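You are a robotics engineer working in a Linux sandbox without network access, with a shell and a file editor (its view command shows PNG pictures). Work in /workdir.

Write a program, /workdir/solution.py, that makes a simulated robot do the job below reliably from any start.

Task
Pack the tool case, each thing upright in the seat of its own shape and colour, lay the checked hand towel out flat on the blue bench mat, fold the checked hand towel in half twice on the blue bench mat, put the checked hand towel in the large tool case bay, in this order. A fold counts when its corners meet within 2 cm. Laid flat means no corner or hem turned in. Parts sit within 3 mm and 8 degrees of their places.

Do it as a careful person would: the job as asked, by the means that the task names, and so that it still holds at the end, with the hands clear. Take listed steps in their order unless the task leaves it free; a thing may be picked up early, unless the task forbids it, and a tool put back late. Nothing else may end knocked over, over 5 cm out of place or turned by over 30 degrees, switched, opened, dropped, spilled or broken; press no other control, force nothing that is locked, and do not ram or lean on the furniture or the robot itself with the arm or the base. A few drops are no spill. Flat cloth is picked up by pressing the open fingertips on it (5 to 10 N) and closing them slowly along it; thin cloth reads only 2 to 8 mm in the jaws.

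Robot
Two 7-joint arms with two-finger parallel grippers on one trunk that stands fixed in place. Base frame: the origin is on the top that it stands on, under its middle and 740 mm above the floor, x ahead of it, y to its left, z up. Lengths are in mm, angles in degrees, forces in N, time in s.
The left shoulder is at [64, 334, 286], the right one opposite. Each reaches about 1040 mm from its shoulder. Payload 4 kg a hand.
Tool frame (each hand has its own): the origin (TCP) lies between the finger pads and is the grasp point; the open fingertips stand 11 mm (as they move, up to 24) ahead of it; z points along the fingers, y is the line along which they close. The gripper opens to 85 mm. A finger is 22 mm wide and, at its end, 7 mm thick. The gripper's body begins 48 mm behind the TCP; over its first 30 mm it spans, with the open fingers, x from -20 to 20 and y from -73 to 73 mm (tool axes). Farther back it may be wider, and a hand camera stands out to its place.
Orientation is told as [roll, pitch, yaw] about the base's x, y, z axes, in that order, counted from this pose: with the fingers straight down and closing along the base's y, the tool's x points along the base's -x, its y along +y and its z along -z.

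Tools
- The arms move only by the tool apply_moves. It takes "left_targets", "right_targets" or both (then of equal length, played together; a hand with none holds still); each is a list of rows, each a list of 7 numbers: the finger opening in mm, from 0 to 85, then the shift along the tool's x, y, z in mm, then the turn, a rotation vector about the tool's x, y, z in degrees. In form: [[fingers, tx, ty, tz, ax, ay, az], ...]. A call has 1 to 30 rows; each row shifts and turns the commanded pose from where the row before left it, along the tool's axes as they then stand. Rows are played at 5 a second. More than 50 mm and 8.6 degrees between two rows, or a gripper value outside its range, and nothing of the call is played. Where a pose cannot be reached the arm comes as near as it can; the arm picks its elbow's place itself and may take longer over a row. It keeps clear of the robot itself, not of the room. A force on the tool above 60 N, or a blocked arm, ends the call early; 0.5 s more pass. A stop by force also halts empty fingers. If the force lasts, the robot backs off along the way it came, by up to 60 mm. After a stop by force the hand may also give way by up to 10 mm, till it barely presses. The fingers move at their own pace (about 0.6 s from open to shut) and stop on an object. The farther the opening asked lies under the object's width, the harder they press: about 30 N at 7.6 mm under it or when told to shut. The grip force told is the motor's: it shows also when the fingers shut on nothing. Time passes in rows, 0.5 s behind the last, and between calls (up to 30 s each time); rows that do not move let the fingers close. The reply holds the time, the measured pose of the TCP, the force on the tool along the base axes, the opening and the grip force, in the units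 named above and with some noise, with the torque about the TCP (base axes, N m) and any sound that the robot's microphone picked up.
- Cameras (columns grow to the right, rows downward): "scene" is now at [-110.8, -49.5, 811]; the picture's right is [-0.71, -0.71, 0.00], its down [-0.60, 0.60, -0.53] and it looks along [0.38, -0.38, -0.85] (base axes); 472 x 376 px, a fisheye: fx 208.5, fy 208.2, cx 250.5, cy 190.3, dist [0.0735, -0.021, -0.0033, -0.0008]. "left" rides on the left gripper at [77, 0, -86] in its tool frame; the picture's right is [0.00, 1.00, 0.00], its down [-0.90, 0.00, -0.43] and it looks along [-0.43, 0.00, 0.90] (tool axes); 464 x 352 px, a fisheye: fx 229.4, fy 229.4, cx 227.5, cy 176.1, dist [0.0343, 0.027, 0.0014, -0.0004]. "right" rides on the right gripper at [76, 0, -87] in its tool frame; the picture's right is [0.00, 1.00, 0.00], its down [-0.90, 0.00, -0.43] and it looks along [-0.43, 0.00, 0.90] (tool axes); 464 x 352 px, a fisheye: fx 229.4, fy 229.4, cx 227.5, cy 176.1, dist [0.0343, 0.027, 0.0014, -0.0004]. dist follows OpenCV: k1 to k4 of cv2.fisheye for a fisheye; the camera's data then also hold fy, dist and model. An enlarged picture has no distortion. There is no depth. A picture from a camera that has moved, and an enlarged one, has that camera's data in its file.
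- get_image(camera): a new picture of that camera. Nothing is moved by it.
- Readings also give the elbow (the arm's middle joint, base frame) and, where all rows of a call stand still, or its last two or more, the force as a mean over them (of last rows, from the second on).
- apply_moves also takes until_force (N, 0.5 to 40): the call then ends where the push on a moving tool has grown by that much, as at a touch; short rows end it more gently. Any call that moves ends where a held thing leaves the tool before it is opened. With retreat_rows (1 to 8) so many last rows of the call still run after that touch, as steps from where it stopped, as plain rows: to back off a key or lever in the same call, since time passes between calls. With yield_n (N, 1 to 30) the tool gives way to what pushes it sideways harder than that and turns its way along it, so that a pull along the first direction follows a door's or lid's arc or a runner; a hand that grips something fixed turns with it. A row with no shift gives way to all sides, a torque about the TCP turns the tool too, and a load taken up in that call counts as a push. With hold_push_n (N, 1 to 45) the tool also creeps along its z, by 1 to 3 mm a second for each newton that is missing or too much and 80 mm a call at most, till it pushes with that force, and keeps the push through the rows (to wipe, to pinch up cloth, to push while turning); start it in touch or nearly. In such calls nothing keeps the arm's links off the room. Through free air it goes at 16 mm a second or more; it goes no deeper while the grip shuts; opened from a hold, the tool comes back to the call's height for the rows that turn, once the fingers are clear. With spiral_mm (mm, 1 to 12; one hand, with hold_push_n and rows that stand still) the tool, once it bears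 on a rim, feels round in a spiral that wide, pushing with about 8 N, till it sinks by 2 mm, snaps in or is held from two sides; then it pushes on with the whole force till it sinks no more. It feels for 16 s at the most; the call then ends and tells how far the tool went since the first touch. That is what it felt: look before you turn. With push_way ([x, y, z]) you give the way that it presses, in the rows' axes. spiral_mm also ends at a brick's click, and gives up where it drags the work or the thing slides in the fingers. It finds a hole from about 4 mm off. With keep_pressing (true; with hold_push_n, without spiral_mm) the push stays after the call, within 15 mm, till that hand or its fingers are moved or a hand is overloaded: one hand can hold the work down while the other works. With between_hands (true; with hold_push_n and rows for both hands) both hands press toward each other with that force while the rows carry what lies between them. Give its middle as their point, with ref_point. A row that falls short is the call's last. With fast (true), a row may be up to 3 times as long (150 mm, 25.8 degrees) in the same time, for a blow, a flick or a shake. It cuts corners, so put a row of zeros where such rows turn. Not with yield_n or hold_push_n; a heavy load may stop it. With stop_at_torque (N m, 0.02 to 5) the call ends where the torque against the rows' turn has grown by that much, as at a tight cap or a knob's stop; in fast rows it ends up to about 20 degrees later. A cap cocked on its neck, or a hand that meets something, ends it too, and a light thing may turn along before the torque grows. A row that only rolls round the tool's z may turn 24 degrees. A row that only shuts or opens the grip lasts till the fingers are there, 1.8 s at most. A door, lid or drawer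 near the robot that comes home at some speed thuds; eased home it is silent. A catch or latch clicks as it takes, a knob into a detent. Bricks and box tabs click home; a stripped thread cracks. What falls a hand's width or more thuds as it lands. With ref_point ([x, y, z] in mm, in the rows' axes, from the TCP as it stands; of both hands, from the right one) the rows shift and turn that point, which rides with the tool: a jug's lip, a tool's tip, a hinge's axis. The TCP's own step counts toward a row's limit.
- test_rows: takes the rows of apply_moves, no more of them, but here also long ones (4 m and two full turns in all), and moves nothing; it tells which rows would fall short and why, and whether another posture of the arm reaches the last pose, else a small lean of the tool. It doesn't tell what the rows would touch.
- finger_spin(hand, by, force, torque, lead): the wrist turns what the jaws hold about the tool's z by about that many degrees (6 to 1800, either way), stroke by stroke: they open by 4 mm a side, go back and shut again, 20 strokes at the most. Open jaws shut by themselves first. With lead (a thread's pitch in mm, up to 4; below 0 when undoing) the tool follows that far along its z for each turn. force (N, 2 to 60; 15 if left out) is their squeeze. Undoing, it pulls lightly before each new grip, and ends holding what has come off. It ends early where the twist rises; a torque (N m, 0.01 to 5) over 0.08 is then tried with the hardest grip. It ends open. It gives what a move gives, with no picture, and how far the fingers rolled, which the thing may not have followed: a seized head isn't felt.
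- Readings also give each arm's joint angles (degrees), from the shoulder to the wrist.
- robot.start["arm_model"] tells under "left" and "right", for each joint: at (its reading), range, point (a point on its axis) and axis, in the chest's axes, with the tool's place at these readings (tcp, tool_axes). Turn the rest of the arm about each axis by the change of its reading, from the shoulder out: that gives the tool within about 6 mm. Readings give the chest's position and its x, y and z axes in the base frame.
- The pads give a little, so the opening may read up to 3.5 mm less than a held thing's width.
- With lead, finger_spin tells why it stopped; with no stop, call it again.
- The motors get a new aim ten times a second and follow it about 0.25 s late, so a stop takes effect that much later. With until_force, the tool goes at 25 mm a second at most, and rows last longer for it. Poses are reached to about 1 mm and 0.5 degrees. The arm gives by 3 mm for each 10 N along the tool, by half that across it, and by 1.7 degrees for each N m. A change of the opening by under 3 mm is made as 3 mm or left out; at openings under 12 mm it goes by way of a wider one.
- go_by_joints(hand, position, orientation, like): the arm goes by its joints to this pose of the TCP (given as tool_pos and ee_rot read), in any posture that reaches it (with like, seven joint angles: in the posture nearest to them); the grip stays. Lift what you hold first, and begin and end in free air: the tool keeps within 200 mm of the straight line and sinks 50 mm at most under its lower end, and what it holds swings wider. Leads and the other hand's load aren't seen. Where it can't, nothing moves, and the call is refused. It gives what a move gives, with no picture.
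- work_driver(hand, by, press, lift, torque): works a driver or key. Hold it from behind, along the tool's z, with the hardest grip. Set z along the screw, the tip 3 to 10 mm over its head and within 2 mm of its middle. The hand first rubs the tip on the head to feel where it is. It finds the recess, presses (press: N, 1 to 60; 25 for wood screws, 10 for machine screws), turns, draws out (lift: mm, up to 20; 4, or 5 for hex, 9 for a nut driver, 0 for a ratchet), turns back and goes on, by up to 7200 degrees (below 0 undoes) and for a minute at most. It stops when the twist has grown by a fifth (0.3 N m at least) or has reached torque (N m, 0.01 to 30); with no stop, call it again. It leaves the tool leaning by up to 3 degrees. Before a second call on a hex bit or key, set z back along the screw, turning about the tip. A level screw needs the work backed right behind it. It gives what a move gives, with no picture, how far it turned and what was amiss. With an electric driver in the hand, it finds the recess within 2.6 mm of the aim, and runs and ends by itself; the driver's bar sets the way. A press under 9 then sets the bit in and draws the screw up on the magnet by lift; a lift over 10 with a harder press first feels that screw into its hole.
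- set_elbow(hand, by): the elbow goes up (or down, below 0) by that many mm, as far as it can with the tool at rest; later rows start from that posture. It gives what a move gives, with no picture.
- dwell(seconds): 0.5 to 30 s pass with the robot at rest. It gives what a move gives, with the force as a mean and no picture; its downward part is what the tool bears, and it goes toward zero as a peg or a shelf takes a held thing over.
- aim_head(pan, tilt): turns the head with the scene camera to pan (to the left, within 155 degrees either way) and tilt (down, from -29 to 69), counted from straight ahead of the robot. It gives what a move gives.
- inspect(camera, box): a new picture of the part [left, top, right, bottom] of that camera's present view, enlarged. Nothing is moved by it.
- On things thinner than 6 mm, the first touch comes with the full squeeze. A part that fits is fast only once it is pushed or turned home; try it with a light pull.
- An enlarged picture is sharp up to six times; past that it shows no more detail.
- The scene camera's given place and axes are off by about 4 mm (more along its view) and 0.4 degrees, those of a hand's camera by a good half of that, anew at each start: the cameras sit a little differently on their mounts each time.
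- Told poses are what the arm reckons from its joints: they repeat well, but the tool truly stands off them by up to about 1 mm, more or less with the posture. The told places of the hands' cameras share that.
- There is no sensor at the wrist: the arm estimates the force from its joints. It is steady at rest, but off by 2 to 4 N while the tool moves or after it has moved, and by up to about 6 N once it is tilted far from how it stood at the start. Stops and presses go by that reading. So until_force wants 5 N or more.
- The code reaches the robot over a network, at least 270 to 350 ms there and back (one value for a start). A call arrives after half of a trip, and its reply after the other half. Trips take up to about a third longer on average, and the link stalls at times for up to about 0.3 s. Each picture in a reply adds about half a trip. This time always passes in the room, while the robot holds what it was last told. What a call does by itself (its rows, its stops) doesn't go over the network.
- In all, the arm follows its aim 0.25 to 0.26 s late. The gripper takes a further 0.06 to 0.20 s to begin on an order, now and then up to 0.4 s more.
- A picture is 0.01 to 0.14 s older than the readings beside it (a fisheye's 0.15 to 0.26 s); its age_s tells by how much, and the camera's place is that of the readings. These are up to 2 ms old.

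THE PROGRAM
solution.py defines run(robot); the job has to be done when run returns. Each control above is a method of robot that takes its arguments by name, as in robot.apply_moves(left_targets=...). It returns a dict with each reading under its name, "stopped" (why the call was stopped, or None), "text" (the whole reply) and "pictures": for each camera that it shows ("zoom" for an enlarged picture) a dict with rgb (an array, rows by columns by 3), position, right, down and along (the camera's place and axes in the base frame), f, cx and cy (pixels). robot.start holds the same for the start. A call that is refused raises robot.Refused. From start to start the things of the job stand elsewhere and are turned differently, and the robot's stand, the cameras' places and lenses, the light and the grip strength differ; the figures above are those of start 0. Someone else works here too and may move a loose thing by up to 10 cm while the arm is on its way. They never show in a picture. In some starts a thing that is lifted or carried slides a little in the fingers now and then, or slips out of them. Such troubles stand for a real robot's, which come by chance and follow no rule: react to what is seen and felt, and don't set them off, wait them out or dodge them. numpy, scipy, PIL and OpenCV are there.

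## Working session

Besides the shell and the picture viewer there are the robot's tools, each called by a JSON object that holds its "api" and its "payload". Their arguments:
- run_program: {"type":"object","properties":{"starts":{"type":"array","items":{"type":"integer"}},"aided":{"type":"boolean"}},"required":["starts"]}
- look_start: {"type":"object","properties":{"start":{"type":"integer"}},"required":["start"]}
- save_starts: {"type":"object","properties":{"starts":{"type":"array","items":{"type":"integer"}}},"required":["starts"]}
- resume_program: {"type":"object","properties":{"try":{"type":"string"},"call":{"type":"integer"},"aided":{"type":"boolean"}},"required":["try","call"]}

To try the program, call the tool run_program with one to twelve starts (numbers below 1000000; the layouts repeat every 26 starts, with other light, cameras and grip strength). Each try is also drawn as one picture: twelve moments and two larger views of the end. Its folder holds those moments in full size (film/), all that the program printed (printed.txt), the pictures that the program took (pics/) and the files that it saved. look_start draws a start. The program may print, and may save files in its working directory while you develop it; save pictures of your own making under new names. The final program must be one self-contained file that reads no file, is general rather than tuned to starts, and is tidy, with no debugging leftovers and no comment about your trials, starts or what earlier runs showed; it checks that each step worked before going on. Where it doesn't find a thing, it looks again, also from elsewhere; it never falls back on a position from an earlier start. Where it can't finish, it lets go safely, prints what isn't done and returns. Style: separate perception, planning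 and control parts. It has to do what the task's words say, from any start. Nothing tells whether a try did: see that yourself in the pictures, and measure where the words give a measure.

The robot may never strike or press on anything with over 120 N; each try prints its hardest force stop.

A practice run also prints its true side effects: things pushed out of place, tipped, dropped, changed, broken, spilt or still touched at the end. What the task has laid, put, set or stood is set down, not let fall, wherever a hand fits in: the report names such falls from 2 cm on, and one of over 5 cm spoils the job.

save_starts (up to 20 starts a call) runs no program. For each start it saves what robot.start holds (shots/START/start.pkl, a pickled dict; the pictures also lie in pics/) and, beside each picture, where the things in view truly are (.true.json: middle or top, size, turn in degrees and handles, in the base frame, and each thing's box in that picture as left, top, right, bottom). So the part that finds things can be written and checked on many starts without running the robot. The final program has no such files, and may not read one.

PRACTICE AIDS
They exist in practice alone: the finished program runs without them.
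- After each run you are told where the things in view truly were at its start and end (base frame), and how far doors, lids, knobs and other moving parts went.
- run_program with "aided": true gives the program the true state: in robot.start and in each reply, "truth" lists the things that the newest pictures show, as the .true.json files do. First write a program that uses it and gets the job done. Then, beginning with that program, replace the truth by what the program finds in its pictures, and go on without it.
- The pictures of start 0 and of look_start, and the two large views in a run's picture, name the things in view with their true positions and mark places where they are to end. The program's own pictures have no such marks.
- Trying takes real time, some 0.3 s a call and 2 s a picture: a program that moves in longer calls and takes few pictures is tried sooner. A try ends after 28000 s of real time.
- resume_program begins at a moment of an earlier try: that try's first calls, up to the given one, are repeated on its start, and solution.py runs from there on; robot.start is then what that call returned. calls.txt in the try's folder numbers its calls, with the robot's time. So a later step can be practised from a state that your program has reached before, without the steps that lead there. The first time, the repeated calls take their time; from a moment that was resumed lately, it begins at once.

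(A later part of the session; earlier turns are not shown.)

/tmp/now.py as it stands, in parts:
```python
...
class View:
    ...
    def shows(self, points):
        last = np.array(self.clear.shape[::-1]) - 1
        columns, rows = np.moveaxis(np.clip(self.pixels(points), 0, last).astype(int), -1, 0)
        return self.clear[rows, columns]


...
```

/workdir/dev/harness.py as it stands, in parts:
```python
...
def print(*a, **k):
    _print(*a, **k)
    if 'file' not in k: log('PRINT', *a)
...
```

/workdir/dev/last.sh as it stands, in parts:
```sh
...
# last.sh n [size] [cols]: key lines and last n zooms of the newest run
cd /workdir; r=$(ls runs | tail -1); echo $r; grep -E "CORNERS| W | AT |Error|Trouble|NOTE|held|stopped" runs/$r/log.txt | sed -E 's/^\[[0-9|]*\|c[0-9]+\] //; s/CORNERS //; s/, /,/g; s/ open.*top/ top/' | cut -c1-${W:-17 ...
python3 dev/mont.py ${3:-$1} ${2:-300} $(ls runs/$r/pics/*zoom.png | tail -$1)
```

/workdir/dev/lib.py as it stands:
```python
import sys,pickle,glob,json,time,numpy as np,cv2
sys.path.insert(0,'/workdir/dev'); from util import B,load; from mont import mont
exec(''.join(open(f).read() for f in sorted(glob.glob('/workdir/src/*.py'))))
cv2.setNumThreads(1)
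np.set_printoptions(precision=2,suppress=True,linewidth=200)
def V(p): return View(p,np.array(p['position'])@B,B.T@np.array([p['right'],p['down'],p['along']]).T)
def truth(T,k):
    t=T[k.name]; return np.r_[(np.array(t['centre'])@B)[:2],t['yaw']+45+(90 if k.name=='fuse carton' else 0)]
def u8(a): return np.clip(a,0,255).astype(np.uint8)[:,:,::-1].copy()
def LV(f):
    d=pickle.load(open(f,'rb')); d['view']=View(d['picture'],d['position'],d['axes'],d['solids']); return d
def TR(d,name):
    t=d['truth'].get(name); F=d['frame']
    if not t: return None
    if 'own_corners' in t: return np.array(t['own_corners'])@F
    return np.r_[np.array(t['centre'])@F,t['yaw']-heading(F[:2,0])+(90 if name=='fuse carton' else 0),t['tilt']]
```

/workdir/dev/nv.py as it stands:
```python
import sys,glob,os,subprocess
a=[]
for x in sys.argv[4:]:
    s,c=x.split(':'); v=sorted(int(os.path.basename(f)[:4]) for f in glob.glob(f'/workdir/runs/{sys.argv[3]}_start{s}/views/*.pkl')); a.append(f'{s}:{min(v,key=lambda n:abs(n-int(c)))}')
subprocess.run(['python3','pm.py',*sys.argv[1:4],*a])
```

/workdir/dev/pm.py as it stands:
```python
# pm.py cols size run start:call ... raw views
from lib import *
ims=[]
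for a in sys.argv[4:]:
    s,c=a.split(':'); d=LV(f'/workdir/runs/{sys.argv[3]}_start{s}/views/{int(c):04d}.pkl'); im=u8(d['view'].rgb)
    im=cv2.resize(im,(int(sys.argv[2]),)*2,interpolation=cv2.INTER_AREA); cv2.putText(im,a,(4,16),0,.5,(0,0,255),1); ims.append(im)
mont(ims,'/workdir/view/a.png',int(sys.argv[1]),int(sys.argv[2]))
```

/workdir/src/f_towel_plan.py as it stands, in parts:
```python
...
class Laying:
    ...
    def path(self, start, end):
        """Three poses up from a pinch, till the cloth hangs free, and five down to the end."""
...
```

```bash
cd /workdir/dev && python3 - <<'E' > /tmp/l
from lib import *
import os
o=[]
for f in sorted(glob.glob('/workdir/runs/117_start2/views/*.pkl')):
    c=int(os.path.basename(f)[:4])
    if 1670<c<1950:
        d=LV(f)
        if d['who'].startswith('locate') and d['view'].shows(np.array([[587,-182,14.]]))[0]: o.append(f'2:{c}:reel')
print(*o[:4])
E
cat /tmp/l; python3 t7.py $(cat /tmp/l); python3 nv.py 4 330 117 $(sed 's/:reel//g' /tmp/l)
```

```text
2:1779:reel 2:1783:reel 2:1817:reel 2:1843:reel
2:1779:reel [587.0, -182.0, 14.0, 204.0, 90.0] True [(1.1, 3, 23), (0.23, 317, 312), (0.17, 339, 351), (-0.06, 379, 398)]
2:1783:reel [587.0, -182.0, 14.0, 204.0, 90.0] True [(0.45, 3, 27), (0.27, 103, 106), (0.27, 339, 315), (0.51, 389, 394), (0.38, 393, 398)]
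2:1817:reel [587.0, -182.0, 14.0, 204.0, 90.0] True [(0.9, 1, 12), (0.9, 1, 26), (0.43, 116, 84), (-0.09, 399, 398)]
2:1843:reel [587.0, -182.0, 14.0, 204.0, 90.0] True [(0.99, 1, 18), (0.91, 366, 368), (0.39, 117, 95), (0.99, 1, 23), (-0.09, 403, 398)]
```

```bash
cd /workdir && cat src/d_towel_see.py src/f_towel_plan.py
```

```text
# =============================================================================
# Perception: the towel
# =============================================================================

TOWEL_LENGTH, TOWEL_WIDTH, STRIPE = 393.0, 271.0, 8.0
TOWEL_DIAGONAL = float(np.hypot(TOWEL_LENGTH, TOWEL_WIDTH))
ALONG, ACROSS = np.eye(2)


def redness(rgb):
    return np.log(rgb[..., 0] + 12) - np.log(rgb[..., 1] + 12)


def towel_mask(plan, mat):
    """The largest patch of red checks, with the pale stripes between and beside them."""
    rgb = plan.blur(plan.rgb, 0.6 * plan.step)
    red = plan.opened((hue_likeness(rgb, 0, 17, 0.4) > 0.5) & plan.seen, 3)
    near = cv2.dilate(red.astype(np.uint8), plan.disc(2 * STRIPE + 4)) > 0
    pink = redness(rgb) > max(redness(plan.view.bench).item(), 0.0) + 0.1
    on_mat = (mat.beyond(plan.grid) < -4) & (chroma(rgb)[..., 0] > -0.2)
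    mask = plan.closed(red | plan.opened(near & (pink | on_mat) & plan.seen, 4), 1.6 * STRIPE)
    patches = plan.blobs(mask, 1500)
    return plan.filled(patches[0]) if patches else None


@dataclass(eq=False)
class Tip:
    """A point of the towel's outline, the two sides that run from it, and how like hems they are."""
    at: np.ndarray
    sides: np.ndarray
    hems: np.ndarray

    @property
    def inward(self):
        return unit(heading(self.sides.sum(0)))

    @property
    def angle(self):
        return np.degrees(np.arccos(np.clip(self.sides[0] @ self.sides[1], -1, 1)))

    @property
    def sure(self):
        """0 to 1: how likely this is a corner of the towel and not of a fold."""
        square = ramp(abs(self.angle - 88), 35, 12)
        return float(max(self.hems.min() * (0.6 + 0.4 * square), 0.45 * self.hems.max() * ramp(self.angle, 100, 65)))


class Cloth:
    """The towel as it is seen from above."""

    def __init__(self, plan, mask):
        self.plan, self.mask = plan, mask
        ring = plan.blobs(mask, 0)[0]
        ring = ring if cv2.contourArea(ring.astype(np.float32), True) > 0 else ring[::-1]
        ring = gaussian_filter1d(ring, 1.5 / plan.step, axis=0, mode="wrap")
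        run = np.r_[0, np.cumsum(norm(np.diff(ring, axis=0)))]
        self.outline = np.stack([np.interp(np.arange(0, run[-1], 2.0), run, column) for column in ring.T], -1)
        self.middle = plan.grid[mask].mean(0)
        self.spread = area(self.outline) / (TOWEL_LENGTH * TOWEL_WIDTH)
        around = cv2.dilate(mask.astype(np.uint8), plan.disc(3 * plan.step)) > 0
        self.whole = plan.seen[around].all() and around[1:-1, 1:-1].sum() == around.sum()

    @staticmethod
    def find(view, middle, size, mat, z=8.0):
        plan = Plan(view, middle, size, z, float(np.clip(size / 500, 1.0, 3.0)))
        mask = towel_mask(plan, mat)
        return None if mask is None else Cloth(plan, mask)

    def covers(self, points):
        return self.plan.sample(self.mask, points) > 0.5

    def corners(self, way):
        """The corners of an outline with four straight sides, anticlockwise; the first side runs about this way."""
        middle, _, _, yaw = rectangle(self.outline)
        yaw = heading(way) + wrap(yaw - heading(way), 90)
        lines = []
        for quarter in range(4):
            x, y = turned(self.outline - middle, -yaw - 90 * quarter).T
            side = self.outline[(np.abs(x) < 0.85 * x.max()) & (y < 0.6 * y.min())]
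            lines.append(cv2.fitLine(side.astype(np.float32), cv2.DIST_L1, 0, 0.01, 0.01).reshape(2, 2))
        return np.array([point + way * np.linalg.solve(np.stack([way, -other_way], 1), other - point)[0]
                         for (way, point), (other_way, other) in zip(lines, np.roll(lines, 1, 0))], float)

    def depth_to_edge(self, near, inward):
        """How far inward of a point the outline is met; None where it isn't to be seen."""
        depths = np.arange(-50.0, 50.0, 0.5)
        lines = near + np.outer(depths, inward) + np.arange(-8, 9, 2)[:, None, None] * turned(inward, 90)
        on, seen = self.covers(lines), self.plan.sample(self.plan.seen, lines) > 0.5
        found = [depths[first] for first, row in zip(on.argmax(1), seen) if first > 8 and row[first - 8]]
        return np.median(found) if len(found) >= 5 else None

    def turned_in(self, corner):
        """How far the outline stays short of a corner."""
        return norm(self.outline - corner).min()

    def long_sides(self, least_spread):
        """The ends of both long sides of a towel that is all but spread; the cloth lies to the left of each."""
        if self.spread < least_spread:
            return []
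        corners = self.corners(unit(rectangle(self.outline)[3]))
        sides = np.stack([unit(heading(np.roll(corners, step, 0) - corners)) for step in (1, -1)], 1)
        tips = [Tip(corner, pair, np.ones(2)) for corner, pair in zip(corners, sides)]
        return [tips[:2], tips[2:]]

    def neatness(self, a, b):
        """Up to 3: how straight and full a long side is, and how square its corners are."""
        sure = sum(max((tip.sure for tip in self.tips if norm(tip.at - end.at) < 18), default=0.0) for end in (a, b))
        short = abs(norm(b.at - a.at) - TOWEL_LENGTH) / 20 + (self.turned_in(a.at) + self.turned_in(b.at)) / 15
        return sure + self.hem_between(a.at, b.at, a.sides[1]) - short

    def lies_flat(self):
        """Whether the outline is the towel's full rectangle, with no corner or hem turned in."""
        if self.spread < 0.95:
            return False
        corners = self.corners(ALONG)
        short = [TOWEL_LENGTH, TOWEL_WIDTH] - norm(np.roll(corners, -1, 0) - corners).reshape(2, 2)
        return bool(np.all(short < [13, 5])) and max(self.turned_in(corner) for corner in corners) < 8.5

    def lies_folded(self, length, width):
        """Whether the outline is a filled rectangle of about this size."""
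        corners = self.corners(ALONG)
        sides = norm(np.roll(corners, -1, 0) - corners).reshape(2, 2)
        over = sides[:, np.argsort(-sides.sum(0))] - [length, width]
        return bool(np.all((over > -12) & (over < 13))) and area(self.outline) > 0.93 * area(corners)

    def lies_on(self, mat):
        return mat.beyond(self.outline).max() < 0

    @cached_property
    def stripes(self):
        """The slope of the pattern at each cell; none at the outline."""
        plan = self.plan
        smooth = plan.blur(redness(plan.rgb), 1.3)
        inner = cv2.erode(self.mask.astype(np.uint8), plan.disc(7))
        return np.dstack(np.gradient(smooth)[::-1]) * inner[..., None]

    def runs_with_stripes(self, points, way):
        """0 to 1: whether the stripes at these points run this way, as they do beside a hem."""
        slopes = self.plan.sample(self.stripes, points).reshape(-1, 2)
        weight, off = norm(slopes) ** 2, wrap(heading(slopes) - heading(way) - 90, 180)
        return float(ramp(weight @ np.exp(-(off / 14) ** 2) / (weight.sum() + 1e-6), 0.1, 0.3))

    def hem_between(self, start, end, inward):
        """How much of the way between two points the stripes run along it."""
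        line = np.linspace(start, end, 120)
        band = line + np.arange(4.0, 34.0, 2.0)[:, None, None] * inward
        return np.mean([self.runs_with_stripes(part, end - start) for part in np.split(band, 6, axis=1)])

    @cached_property
    def tips(self):
        ring, count = self.outline, len(self.outline)
        back, ahead = np.roll(ring, 13, 0) - ring, np.roll(ring, -13, 0) - ring
        angle = (heading(back) - heading(ahead)) % 360
        tips = []
        for index in np.flatnonzero((angle < 132) & (angle == minimum_filter1d(angle, 17, mode="wrap"))):
            sides, hems = [], []
            for sign in (-1, 1):
                side = ring[(index + sign * np.arange(3, 22)) % count]
                way = unit(heading(side[-7:].mean(0) - side[:7].mean(0)))
                inside = side + np.arange(4.0, 28.0, 1.5)[:, None, None] * turned(way, 90 * sign)
                sides.append(way)
                hems.append(self.runs_with_stripes(inside, way))
            tips.append(Tip(ring[index], np.array(sides), np.array(hems)))
        return tips


# =============================================================================
# Planning: where to pinch the towel, and how to lay it
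# =============================================================================

PINCH_OPENING, PINCH_DEPTH = 40.0, 15.5
FLAT_OFFSET = 14.0  # from the mat's middle, away from the right arm, so that the left one reaches the near hem


@dataclass(eq=False)
class Pinch:
    """A place to gather the cloth, the way that the gathered ridge runs, and the tip that it goes by."""
    at: np.ndarray
    ridge: float
    tip: Tip = None
    opening: float = PINCH_OPENING


@dataclass(eq=False)
class Hold:
    """One or two pinches to hang the towel from; body is the way in which it lies from them."""
    name: str
    pinches: list
    body: np.ndarray
    worth: float


PINCH_PLACES = ((20.0, PINCH_DEPTH), (26.0, 30.0), (40.0, PINCH_DEPTH), (45.0, 32.0))


def corner_pinch(cloth, tip, attempt):
    """A pinch beside a corner, or across it where it is folded to a narrow point."""
    if tip.angle < 62:
        return Pinch(tip.at + (25 + 12 * (attempt % 3)) * tip.inward, heading(tip.inward), tip)
    along = tip.sides[np.argmax(tip.hems)]
    return hem_pinch(cloth, tip, along, turned(along, 90) * np.sign(tip.inward @ turned(along, 90)), attempt)


def hem_pinch(cloth, tip, along, body, attempt, beyond=0.0):
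    """A pinch on a hem near a tip: at first with the outer finger just off the cloth, then at other places."""
    inset, depth = PINCH_PLACES[attempt % len(PINCH_PLACES)]
    depths = np.arange(-25.0, 30.0)
    line = tip.at + (inset + beyond) * along + np.outer(depths, body)
    on = cloth.covers(line)
    return Pinch(line[np.argmax(on) if on.any() else 25] + depth * body, heading(along), tip)


def holds(cloth, mat, missed=(), done=()):
    """The ways to pick the towel up that should open it further, the most promising first.

    missed lists the places at which pinches have come to nothing, done the names of the holds made so far.
    A hold that has been made lately is worth less. Laying the towel over on its other face opens a tucked hem.
    """
    def misses(*tips):
        return sum(norm(tip.at - place) < 30 for tip in tips for place in missed)

    def lately(word):
        return sum(word in name for name in done[-6:])

    def repeats(word):
        return next((count for count, name in enumerate(reversed(done)) if word not in name), len(done))

    found = []
    for a, b in cloth.long_sides(0.80):
        way, turned_in = unit(heading(b.at - a.at)), [cloth.turned_in(tip.at) for tip in (a, b)]
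        pinches = [hem_pinch(cloth, tip, sign * way, turned(way, 90), misses(tip), 1.4 * max(0.0, missing - 8))
                   for tip, sign, missing in zip((a, b), (1, -1), turned_in)]
        worth = cloth.neatness(a, b) - misses(a, b) - 0.35 * sum("side" in name for name in done[-9:])
        if way[0] > 0:
            found.append(Hold("near side", pinches, turned(way, 90), worth + 4.5 - 1.5 * lately("near side")))
        else:
            found.append(Hold("far side", pinches, turned(way, 90), 
                              worth + 6 - 2.5 * repeats("far side") - 1.5 * max(0, repeats("far") - 1)))
            found.append(Hold("side, over", pinches, turned(way, -90), worth + 4.8 - 1.5 * lately("side, over")))
    for a, b in permutations(cloth.tips, 2):
        gap, way = norm(b.at - a.at), unit(heading(b.at - a.at))
        side = np.argmax(a.sides @ way)
        body = turned(way, 90) * np.sign(a.sides[1 - side] @ turned(way, 90))
        if -65 < gap - TOWEL_LENGTH < 18 and a.sides[side] @ way > 0.85 and cloth.spread < 0.88:
            pinches = [hem_pinch(cloth, tip, sign * way, body, misses(tip) + lately("hem") // 3)
                       for tip, sign in ((a, 1), (b, -1))]
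            on_top = ramp(cloth.hem_between(a.at, b.at, body), 0.4, 0.92)
            worth = 4 * on_top + 0.5 * a.sure + 0.2 * b.sure + 0.4 * ramp(b.angle, 118, 95) - abs(gap - 385) / 100
            edge = "near" if body[1] > 0 else "far"
            worth -= misses(a, b) + 0.4 * repeats("hem") + 0.3 * lately("hem") + 1.8 * repeats(edge)
            found.append(Hold(edge + " hem", pinches, body, worth))
        if gap > TOWEL_LENGTH + 15 and way[0] > 0:
            pinches = [corner_pinch(cloth, tip, misses(tip) + lately("diagonal") // 2) for tip in (a, b)]
            worth = 1.5 + ramp(gap, TOWEL_LENGTH, TOWEL_DIAGONAL) + (a.sure + b.sure) / 4
            worth -= 0.5 * misses(a, b) + 0.3 * (repeats("diagonal") + lately("diagonal"))
            found.append(Hold("diagonal", pinches, turned(way, -90), worth))
    for tip in cloth.tips:
        worth = tip.sure + norm(tip.at - cloth.middle) / 500 + 0.2 * ramp(tip.angle, 120, 70) - 0.3 * misses(tip)
        held_last = repeats("corner") and tip.at[0] < cloth.outline[:, 0].min() + 40
        pinch = corner_pinch(cloth, tip, misses(tip) + repeats("corner") // 2)
        found.append(Hold("corner", [pinch], tip.inward, worth - 0.6 * held_last))
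    found += [Hold("heap", [Pinch(cloth.middle, ridge, opening=60.0)], ALONG, -1.0) for ridge in (0, 90)]
    return sorted(found, key=lambda hold: -hold.worth)


def peelings(cloth, loose):
    """Holds on the top layer alone of a towel that is folded amiss; loose tells the ways to its free corners."""
    corners = [cloth.outline[np.argmax(cloth.outline @ way)] for way in loose]
    body = -unit(heading(np.sum(loose, 0)))
    return [Hold("peel", [Pinch(corner - inset * np.array(way), 0.0) for corner, way in zip(corners, loose)], body, 9.0)
            for inset in (28.0, 45.0)]


@dataclass(eq=False)
class Laying:
    """Hanging cloth is let down along a slope, so that it trails flat behind the hands.

    drag is how far its free end is drawn along, brush how far it is first brushed along on a gentler
    slope, lead how far the wrists then lean ahead, and low how high the fingertips stay at the end.
    """
    trailing: np.ndarray
    hang: float
    drag: float
    brush: float = 0.0
    lead: float = 0.0
    low: float = 4.0
    clear: float = 25.0

    def path(self, start, end):
        """Three poses up from a pinch, till the cloth hangs free, and five down to the end."""
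        def before_end(distance, height, lead=0.0):
            point = end.tips()
            return Pose.by_tips(point[:2] + distance * self.trailing, point[2] + height, end.psi,
                                end.lean + lead * self.trailing)

        start, touch = start.but(grip=0), self.hang + self.drag
        top = before_end(touch + 20, self.hang + self.clear)
        return [start.shifted(z=20), start.but(at=(start.at + top.at) / 2).but(z=0.85 * top.at[2] - 20), top,
                before_end(touch + 20, self.hang + 0.4 * self.clear), before_end(touch, self.hang),
                before_end(touch - self.brush, self.hang - self.brush / 4, self.lead / 2),
                before_end(18, 16 + self.low, self.lead), before_end(0, self.low, self.lead)]


def spreading(hold, mat):
    """Where a hold's pinches are set down, and how.

    Beside the right arm there is no room to begin, so what trails toward it ends beyond the mat.
    """
    if len(hold.pinches) == 1:
        return [mat.outward([-230, 32])], Laying(unit(12.0), TOWEL_DIAGONAL, 90.0)
    span = hold.pinches[1].at - hold.pinches[0].at
    if hold.name == "diagonal":
        row, laying = 258, Laying(-ACROSS, 238.0, 25.0)
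    elif hold.body @ turned(span, 90) > 0:
        row, laying = FLAT_OFFSET - TOWEL_WIDTH / 2 + 24, Laying(ACROSS, TOWEL_WIDTH - 14, 68.0, low=10.0)
    else:
        row, laying = 285, Laying(-ACROSS, TOWEL_WIDTH - 14, 35.0, low=10.0)
    return [mat.outward([side * norm(span) / 2, row]) for side in (-1, 1)], laying


def sliding(cloth, mat):
    """Where the hands press beside the near hem, and where to, to draw a spread towel onto the mat; or None."""
    for a, b in cloth.long_sides(0.84):
        yaw, slides = heading(b.at - a.at), {}
        for hand, tip, side in zip(HANDS, (a, b), (-1, 1)):
            inset = np.array([-side * 36.0, 20.0])
            corner = [side * norm(b.at - a.at) / 2, FLAT_OFFSET - TOWEL_WIDTH / 2]
            slides[hand] = (tip.at + turned(inset, yaw), mat.outward(corner + inset))
        draw = min((start - end)[1] for start, end in slides.values())
        if abs(yaw) < 20 and draw > 30 and max(cloth.turned_in(tip.at) for tip in (a, b)) < 14:
            return slides
    return None


def corner_presses(cloth):
    """Both hands' poses on the near corners and on the far ones, each with the way out through its corner."""
    corners = cloth.corners(ALONG)
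    outward = unit(heading(sum(unit(heading(corners - np.roll(corners, step, 0))) for step in (1, -1))))
    poses = [Pose.by_tips(corner - 6 * way, MAT.height + 2 + lean / 6, 270.0, -lean * ACROSS, 8.0)
             for corner, way, lean in zip(corners, outward, (20, 0, 0, 0))]
    return [{hand: (poses[index], outward[index]) for hand, index in zip(HANDS, pair)} for pair in ((0, 1), (3, 2))]


@dataclass(eq=False)
class EdgeHold:
    """A place on an edge of the cloth, and how a hand stands to it: the fingers' middle is depth inside."""
    edge: np.ndarray
    inward: np.ndarray
    depth: float
    psi: float
    opening: float
    lean: np.ndarray = (0.0, 0.0)

    def pose(self):
        dip = 11 * np.sin(np.radians(norm(np.array(self.lean))))
        return Pose.by_tips(self.edge + self.depth * self.inward, MAT.height + 2 + dip, self.psi, self.lean, self.opening)


def first_fold(cloth):
    """The towel is lifted by the middles of its short edges, so that its halves hang side by side."""
    corners = cloth.corners(ALONG)
    left, right = (corners[ends].mean(0) for ends in ([0, 3], [1, 2]))
    way = unit(heading(right - left))
    return {"left": EdgeHold(left, way, 10.0, heading(way) + 180, PINCH_OPENING),
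            "right": EdgeHold(right, -way, 12.0, heading(way) + 180, PINCH_OPENING)}


def first_laying(holds, mat):
    """The strip is laid with its fold on the far side."""
    half = norm(holds["right"].pose().at - holds["left"].pose().at) / 2
    ends = {hand: Pose.by_tips(mat.outward([side * half, 118]), MAT.height, 180.0) for hand, side in zip(HANDS, (-1, 1))}
    return ends, Laying(-ACROSS, (TOWEL_WIDTH - PINCH_OPENING) / 2, 60.0, 65.0, 30.0, 8.0)


def second_fold(cloth):
    """The strip is lifted by the middle of its hems; spine_hold tells the left hand's place."""
    corners = cloth.corners(ALONG)
    way = unit(heading(corners[1] - corners[0] + corners[2] - corners[3]))
    inward, middle = turned(way, 90), corners.mean(0)
    edge = middle + inward * ((corners[:2].mean(0) - middle) @ inward)
    return EdgeHold(edge, inward, 15.0, heading(way) + 270, PINCH_OPENING)


def spine_hold(hems):
    """The hold across the strip from its hems. The left wrist leans away, to leave the right hand room."""
    return replace(hems, depth=TOWEL_WIDTH / 2 - 14, lean=-30 * hems.inward)


def second_laying(apart, mat):
    """The packet is laid with its closed end toward the left arm."""
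    left = mat.outward([-175, 130])
    ends = {"left": Pose.by_tips(left, MAT.height + 5, 270.0, -30 * ACROSS),
            "right": Pose.by_tips(left - apart * ACROSS, MAT.height, 270.0)}
    return ends, Laying(ALONG, (TOWEL_LENGTH - PINCH_OPENING) / 2, 55.0, 60.0, 30.0, 9.0, 28.0)


STOW = dict(push=24.0, grip=25.0, off=5.0, inset=56.0, opening=72.0, back=30.0, end=42.0, low=12.0)


def packet_hold(cloth):
    """A deep hold on the closed end of the folded towel, with the outer finger just off it."""
    corners = cloth.corners(ALONG)
    inward = unit(heading(corners[1] - corners[0]))
    return EdgeHold(corners[0] + STOW["inset"] * turned(inward, 90), inward, STOW["opening"] / 2 - STOW["off"],
                    heading(inward) + 270, STOW["opening"], 4 * inward)


def into_bay(start, inward, case):
    """The way up and round, and the way in: the packet is trailed over the bench and the wall, which keeps its corners out."""
    along = unit(wrap(case.body.yaw, 180))
    way, hang, back = turned(along, 90), 160.0, STOW["back"]
    middle = case.bay_middle() - (TOWEL_WIDTH / 4 - STOW["inset"]) * along

    def at_bay(distance, z, lean):
        return Pose.by_tips(middle + distance * way, z, heading(along) + 180, lean * way)

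    def lifted(distance, z):
        return Pose.by_tips(start.tips()[:2] + distance * inward, z, start.psi)

    return ([lifted(0, 25), lifted(50, 0.75 * hang), lifted(140, hang + 50),
             at_bay(-230, hang + 70, back / 2).shifted(*(-80 * along)), at_bay(-335, hang + 50, back)],
            [at_bay(-335, 115, back), at_bay(-240, 85, back), at_bay(-110, 72, back), at_bay(-30, 55, back),
             at_bay(25, 32, back / 2), at_bay(STOW["end"], CASE_FLOOR + STOW["low"], 0)])
```

```bash
cd /workdir && grep -H "CORNERS step[45]" runs/*/log.txt | sed 's/runs.//; s/.log.txt:\[[0-9]*|[0-9]*|/ /; s/CORNERS //; s/_start/:/; s/, /,/g; s/open.*top/top/' | cut -c1-170; cat dev/f2.py | head -30
```

```text
074:4 c175] step4 True sides [129,182,133,189] [[837,90,10],[821,106,7],[835,84,40],[829,86,42]] gap3 42 gap2 27 top 43.0
074:6 c217] step4 True sides [140,180,128,154] [[827,82,24],[811,83,19],[824,95,6],[819,109,6]] gap3 33 gap2 28 top 48.0
098:2 c257] step4 False sides [134,194,134,190] [[696,-75,13],[693,-58,11],[679,-54,28],[690,-73,6]] gap3 31 gap2 27 top 44.0
098:4 c241] step4 True sides [130,195,135,195] [[687,-69,11],[694,-49,25],[685,-73,6],[689,-70,8]] gap3 32 gap2 25 top 32.0
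098:9 c196] step4 True sides [130,191,131,191] [[701,-63,7],[712,-62,10],[698,-59,10],[700,-56,12]] gap3 14 gap2 14 top 30.0
105:10 c272] step4 True sides [135,194,127,197] [[697,-79,6],[700,-79,9],[697,-77,14],[691,-60,7]] gap3 21 gap2 21 top 36.0
105:3 c217] step4 True sides [132,198,136,189] [[701,-58,6],[701,-62,7],[695,-69,6],[700,-61,10]] gap3 13 gap2 13 top 26.0
105:4 c278] step4 True sides [130,189,134,192] [[693,-76,6],[695,-73,8],[696,-76,13],[694,-59,10]] gap3 17 gap2 17 top 34.0
105:8 c191] step4 True sides [128,195,132,174] [[703,-61,6],[708,-63,8],[692,-66,6],[693,-61,8]] gap3 17 gap2 16 top 28.0
106:1 c192] step4 True sides [130,188,127,183] [[690,-81,7],[692,-79,8],[692,-79,14],[689,-61,14]] gap3 22 gap2 21 top 37.0
106:1 c350] step4 True sides [126,182,134,191] [[683,-63,11],[696,-65,11],[689,-98,6],[694,-76,12]] gap3 36 gap2 35 top 37.0
106:12 c253] step4 True sides [134,186,127,188] [[692,-72,6],[693,-69,8],[686,-63,9],[691,-62,12]] gap3 12 gap2 11 top 30.0
106:13 c192] step4 True sides [135,194,129,191] [[694,-76,6],[696,-74,8],[689,-72,12],[688,-67,13]] gap3 12 gap2 10 top 29.0
106:15 c367] step4 True sides [131,193,132,197] [[687,-74,11],[691,-57,18],[686,-73,6],[687,-71,8]] gap3 21 gap2 17 top 29.0
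106:5 c231] step4 True sides [131,201,133,177] [[692,-41,6],[691,-52,6],[694,-63,11],[696,-60,13]] gap3 23 gap2 22 top 27.0
106:6 c479] step4 True sides [140,195,130,196] [[698,-77,6],[711,-61,15],[696,-76,21],[697,-62,18]] gap3 23 gap2 22 top 26.0
111:0 c212] step4 False sides [160,193,129,184] [[689,-72,10],[684,-68,6],[679,-36,25],[701,-56,10]] gap3 40 gap2 38 top 41.0
111:0 c389] step4 True sides [133,178,134,182] [[692,-65,22],[693,-65,10],[685,-63,7],[708,-47,6]] gap3 29 gap2 27 top 37.0
111:11 c254] step4 True sides [133,198,132,173] [[681,-62,6],[694,-67,9],[696,-71,17],[691,-41,22]] gap3 30 gap2 30 top 35.0
111:17 c210] step4 True sides [131,183,140,172] [[697,-36,6],[714,-48,7],[701,-69,21],[711,-69,22]] gap3 39 gap2 35 top 41.0
111:18 c249] step4 True sides [134,193,137,170] [[694,-68,6],[710,-49,6],[690,-65,15],[688,-62,13]] gap3 28 gap2 26 top 34.0
111:19 c247] step4 True sides [133,168,142,178] [[702,-79,8],[699,-68,8],[683,-5,8],[697,-33,9]] gap3 65 gap2 65 top 49.0
111:2 c381] step4 True sides [131,200,134,177] [[693,-55,12],[696,-54,11],[692,-54,6],[712,-33,6]] gap3 30 gap2 29 top 36.0
111:3 c192] step4 True sides [146,180,131,166] [[687,-70,6],[688,-70,7],[693,-75,12],[701,-77,12]] gap3 17 gap2 16 top 46.0
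111:6 c381] step4 True sides [137,187,139,177] [[706,-64,17],[720,-47,10],[697,-62,8],[703,-60,6]] gap3 28 gap2 27 top 41.0
111:7 c191] step4 True sides [136,178,125,168] [[691,-70,6],[692,-72,7],[691,-74,8],[701,-77,9]] gap3 13 gap2 12 top 44.0
111:7 c385] step4 True sides [131,188,130,164] [[704,-45,12],[726,-59,6],[694,-72,7],[697,-74,8]] gap3 35 gap2 35 top 40.0
111:9 c192] step4 True sides [134,193,134,184] [[689,-72,7],[698,-72,12],[683,-66,17],[684,-52,12]] gap3 25 gap2 25 top 32.0
111:9 c403] step4 True sides [147,198,130,193] [[704,-66,27],[703,-66,13],[693,-62,9],[709,-61,6]] gap3 22 gap2 16 top 28.0
113:0 c210] step4 True sides [200,138,202,141] [[429,54,4],[434,58,4],[434,56,6],[434,57,7]] gap3 7 gap2 6 top 19.0
113:1 c251] step4 True sides [201,139,201,138] [[428,54,4],[436,59,4],[437,53,8],[435,54,10]] gap3 10 gap2 9 top 19.0
113:1 c269] step5 True sides [152,189,120,184] [[697,-80,6],[698,-78,8],[681,-73,9],[686,-72,11]] gap3 17 gap2 17 top 26.0
113:10 c245] step4 False sides [196,187,225,139] [[431,55,4],[471,168,12],[456,117,10],[431,75,4]] gap3 67 gap2 67 top 38.0
113:11 c195] step4 False sides [194,174,228,136] [[429,56,4],[443,156,4],[467,126,9],[433,61,5]] gap3 39 gap2 38 top 33.0
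113:11 c409] step4 True sides [203,141,198,137] [[434,55,8],[428,53,9],[422,50,5],[428,55,5]] gap3 13 gap2 13 top 24.0
113:11 c427] step5 True sides [153,193,131,181] [[680,-70,9],[684,-68,11],[692,-78,6],[692,-73,8]] gap3 15 gap2 14 top 30.0
113:17 c191] step4 True sides [201,138,201,139] [[427,58,4],[434,63,5],[437,61,7],[435,61,9]] gap3 11 gap2 10 top 19.0
113:17 c367] step4 False sides [204,153,195,136] [[435,60,4],[428,60,19],[424,73,4],[426,82,5]] gap3 27 gap2 24 top 31.0
113:18 c216] step4 True sides [202,146,201,137] [[427,55,4],[435,60,4],[436,48,7],[433,49,13]] gap3 15 gap2 12 top 18.0
113:3 c386] step4 True sides [205,140,201,138] [[431,51,8],[423,46,8],[426,44,14],[434,52,9]] gap3 13 gap2 13 top 31.0
113:3 c404] step5 True sides [133,195,138,188] [[691,-78,11],[696,-81,10],[693,-74,16],[699,-80,12]] gap3 10 gap2 9 top 29.0
113:4 c251] step4 True sides [200,142,202,139] [[431,50,9],[426,56,19],[426,52,4],[433,56,4]] gap3 17 gap2 8 top 19.0
113:4 c269] step5 True sides [133,197,134,167] [[691,-73,10],[698,-71,21],[692,-73,6],[694,-74,7]] gap3 16 gap2 8 top 42.0
113:7 c196] step4 False sides [197,168,226,136] [[427,50,6],[443,146,4],[471,130,7],[429,59,13]] gap3 32 gap2 32 top 34.0
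113:8 c352] step4 False sides [211,142,199,139] [[429,57,25],[442,67,7],[441,67,4],[422,58,10]] gap3 26 gap2 22 top 33.0
113:9 c242] step4 True sides [201,141,201,138] [[435,61,8],[434,66,10],[428,56,4],[433,60,5]] gap3 13 gap2 11 top 18.0
113:9 c260] step5 True sides [133,193,131,184] [[696,-69,10],[705,-68,12],[696,-67,6],[696,-67,8]] gap3 11 gap2 9 top 36.0
116:10 c178] step4 True sides [201,140,201,138] [[433,60,6],[431,60,17],[428,55,4],[432,59,4]] gap3 14 gap2 7 top 19.0
116:10 c622] step4 True sides [203,141,203,138] [[433,60,6],[431,60,17],[428,55,4],[432,59,4]] gap3 14 gap2 7 top 19.0
116:10 c641] step5 True sides [137,190,134,166] [[697,-70,9],[699,-67,18],[690,-69,6],[692,-67,8]] gap3 15 gap2 9 top 41.0
116:15 c283] step4 True sides [203,146,200,137] [[426,56,7],[421,50,4],[435,63,19],[434,61,8]] gap3 24 gap2 19 top 19.0
116:2 c192] step4 True sides [201,140,202,138] [[432,51,9],[430,58,12],[424,50,4],[430,54,4]] gap3 13 gap2 10 top 19.0
116:21 c149] step4 True sides [200,139,200,138] [[428,52,4],[431,57,5],[435,50,6],[432,53,8]] gap3 7 gap2 7 top 18.0
116:22 c205] step4 True sides [202,144,200,136] [[425,54,4],[433,65,4],[434,51,7],[434,57,8]] gap3 14 gap2 13 top 25.0
116:23 c214] step4 False sides [205,151,199,135] [[430,44,6],[422,50,4],[433,53,15],[436,55,6]] gap3 15 gap2 15 top 20.0
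116:24 c194] step4 True sides [201,140,202,140] [[427,58,5],[430,63,5],[434,56,6],[432,60,8]] gap3 8 gap2 8 top 19.0
116:4 c231] step4 True sides [199,139,202,139] [[428,57,4],[434,61,4],[437,56,6],[436,60,8]] gap3 9 gap2 9 top 17.0
116:5 c232] step4 True sides [206,141,200,137] [[426,55,7],[443,71,4],[441,66,7],[433,60,8]] gap3 23 gap2 23 top 32.0
import sys,glob,re,numpy as np
J=lambda x:str(x.tolist() if hasattr(x,'tolist') else x).replace(' ','')
rows=[]
for r in sys.argv[1:]:
  for d in sorted(glob.glob(f'/workdir/runs/{r}_*'),key=lambda d:int(d.split('start')[1])):
    at=[]; P=[]; strip=None
    for l in open(d+'/log.txt'):
        if m:=re.search(r' AT across (\w+) (\[\[.*\]\]) (.*)',l): at.append((m[1],np.array(eval(m[2])),eval(m[3])))
        elif m:=re.search(r'\] press<fold_across .* r \[(.*?)\] e.*F\[(.*?)\]',l): P=np.array(m[1].split(),float)
        elif m:=re.search(r'\|c(\d+)\] CORNERS step(\d) (\w)\w+ sides (\[.*?\]) (\[\[.*\]\]) gap3',l):
            q=np.array(eval(m[5]))
            if len(at)>4:
                D=np.linalg.norm(q[:,None]-q[None],axis=2).max()
                rows.append((D,f"{d.split('/')[-1]}:{m[1]} gap {D:.0f} off-centre {P[0]-strip[:,0].mean():.1f} depth {P[1]-strip[:,1].mean():.0f} z {P[2]:.1f} R "+' '.join(f'{a[2][1][0]}/{a[2][1][1]}' for a in at[2:6])+' L '+' '.join(f'{a[2][0][0]}' for a in at[:6:2])))
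            at=[]; strip=q
for _,s in sorted(rows): print(s)
```

```bash
cd /workdir && grep -H "CORNERS step[123]" runs/11[36]*/log.txt | sed 's/runs.//; s/.log.txt:\[[0-9]*|[0-9]*|/ /; s/CORNERS //; s/_start/:/; s/, /,/g; s/open.*top/top/; s/sides //; s/ gap2 [0-9]*//' | grep "116:\|step3" | grep -v step1 | cut -c1-150
```

```text
113:0 c188] step3 True [397,137,396,140] [[226,41,16],[226,41,8],[620,39,4],[621,38,6]] gap3 8 top 16.0
113:0 c210] step3 False [200,138,202,141] [[429,54,4],[434,58,4],[434,56,6],[434,57,7]] gap3 7 top 19.0
113:1 c229] step3 True [389,137,399,138] [[227,39,7],[228,40,5],[625,39,5],[625,39,6]] gap3 2 top 16.0
113:10 c223] step3 True [395,139,396,136] [[625,43,8],[621,45,6],[225,44,4],[228,44,10]] gap3 7 top 22.0
113:10 c245] step3 False [196,187,225,139] [[431,55,4],[471,168,12],[456,117,10],[431,75,4]] gap3 67 top 38.0
113:11 c173] step3 True [390,136,390,137] [[226,41,7],[227,42,5],[625,41,6],[624,39,7]] gap3 3 top 14.0
113:11 c195] step3 False [194,174,228,136] [[429,56,4],[443,156,4],[467,126,9],[433,61,5]] gap3 39 top 33.0
113:11 c387] step3 True [389,138,395,137] [[624,42,5],[622,41,5],[226,41,5],[228,42,4]] gap3 2 top 10.0
113:17 c169] step3 True [398,139,396,139] [[227,45,5],[227,46,4],[625,48,4],[625,47,6]] gap3 2 top 12.0
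113:17 c191] step3 False [201,138,201,139] [[427,58,4],[434,63,5],[437,61,7],[435,61,9]] gap3 11 top 19.0
113:17 c345] step3 True [398,139,399,140] [[625,47,7],[621,49,19],[227,48,13],[227,47,12]] gap3 13 top 19.0
113:17 c367] step3 False [204,153,195,136] [[435,60,4],[428,60,19],[424,73,4],[426,82,5]] gap3 27 top 31.0
113:18 c194] step3 True [393,136,388,140] [[225,39,5],[227,40,4],[626,33,5],[623,33,8]] gap3 4 top 14.0
113:18 c216] step3 False [202,146,201,137] [[427,55,4],[435,60,4],[436,48,7],[433,49,13]] gap3 15 top 18.0
113:3 c363] step3 True [397,141,392,138] [[226,41,4],[234,50,18],[625,41,5],[623,41,4]] gap3 18 top 18.0
113:4 c228] step3 True [395,139,397,137] [[624,42,4],[621,45,15],[227,41,12],[226,43,10]] gap3 12 top 15.0
113:7 c173] step3 True [399,137,391,137] [[228,40,5],[226,42,4],[624,40,8],[622,40,15]] gap3 7 top 17.0
113:7 c196] step3 False [197,168,226,136] [[427,50,6],[443,146,4],[471,130,7],[429,59,13]] gap3 32 top 34.0
113:8 c330] step3 True [392,139,385,135] [[624,46,19],[624,43,11],[226,42,7],[230,40,8]] gap3 8 top 19.0
113:8 c352] step3 False [211,142,199,139] [[429,57,25],[442,67,7],[441,67,4],[422,58,10]] gap3 26 top 33.0
113:9 c220] step3 True [398,139,398,138] [[625,48,9],[623,46,10],[226,42,5],[227,44,4]] gap3 2 top 12.0
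116:10 c135] step2 True [391,275,392,273] [[620,188,4],[618,-82,9],[228,-84,4],[226,188,4]] gap3 0 top 9.0
116:10 c155] step3 True [396,138,398,138] [[622,46,4],[619,46,11],[226,43,9],[227,45,7]] gap3 7 top 11.0
116:15 c241] step2 True [389,277,391,276] [[236,199,17],[228,-71,4],[621,-70,12],[622,201,10]] gap3 0 top 17.0
116:15 c261] step3 True [396,136,398,138] [[228,45,4],[226,43,5],[623,45,15],[621,45,4]] gap3 11 top 15.0
116:2 c149] step2 True [388,275,388,276] [[621,208,4],[626,-60,6],[229,-74,4],[226,203,4]] gap3 0 top 12.0
116:2 c169] step3 True [396,139,394,138] [[625,48,7],[624,52,9],[227,40,6],[228,41,4]] gap3 5 top 14.0
116:21 c106] step2 True [385,274,386,271] [[222,-72,7],[224,200,4],[619,200,4],[620,-77,4]] gap3 0 top 11.0
116:21 c126] step3 True [397,138,392,138] [[229,42,16],[227,43,12],[624,38,4],[625,39,5]] gap3 5 top 16.0
116:22 c162] step2 True [390,274,390,272] [[222,-70,4],[232,196,14],[621,195,4],[618,-81,4]] gap3 0 top 14.0
116:22 c182] step3 True [398,138,396,139] [[227,42,7],[231,44,4],[625,41,6],[624,38,6]] gap3 5 top 13.0
116:23 c172] step2 True [388,276,390,277] [[227,185,13],[228,-85,15],[621,-87,9],[626,186,13]] gap3 0 top 16.0
116:23 c192] step3 True [399,137,394,141] [[228,42,4],[227,45,17],[624,41,9],[626,41,4]] gap3 13 top 17.0
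116:23 c214] step3 False [205,151,199,135] [[430,44,6],[422,50,4],[433,53,15],[436,55,6]] gap3 15 top 20.0
116:24 c151] step2 True [387,276,392,273] [[225,-70,4],[233,201,4],[623,201,4],[620,-71,4]] gap3 0 top 14.0
116:24 c171] step3 True [394,140,396,138] [[229,45,5],[230,48,4],[627,41,4],[625,42,6]] gap3 3 top 12.0
116:4 c188] step2 True [390,275,389,273] [[226,-68,4],[233,202,4],[627,202,4],[622,-74,4]] gap3 0 top 14.0
116:4 c208] step3 True [397,137,393,138] [[229,44,6],[230,44,4],[627,42,4],[624,43,6]] gap3 4 top 16.0
116:5 c189] step2 True [387,273,389,273] [[230,-71,5],[230,204,4],[624,203,5],[622,-71,4]] gap3 0 top 9.0
116:5 c209] step3 True [392,134,389,139] [[228,44,8],[230,44,7],[626,45,6],[624,43,6]] gap3 3 top 11.0
```

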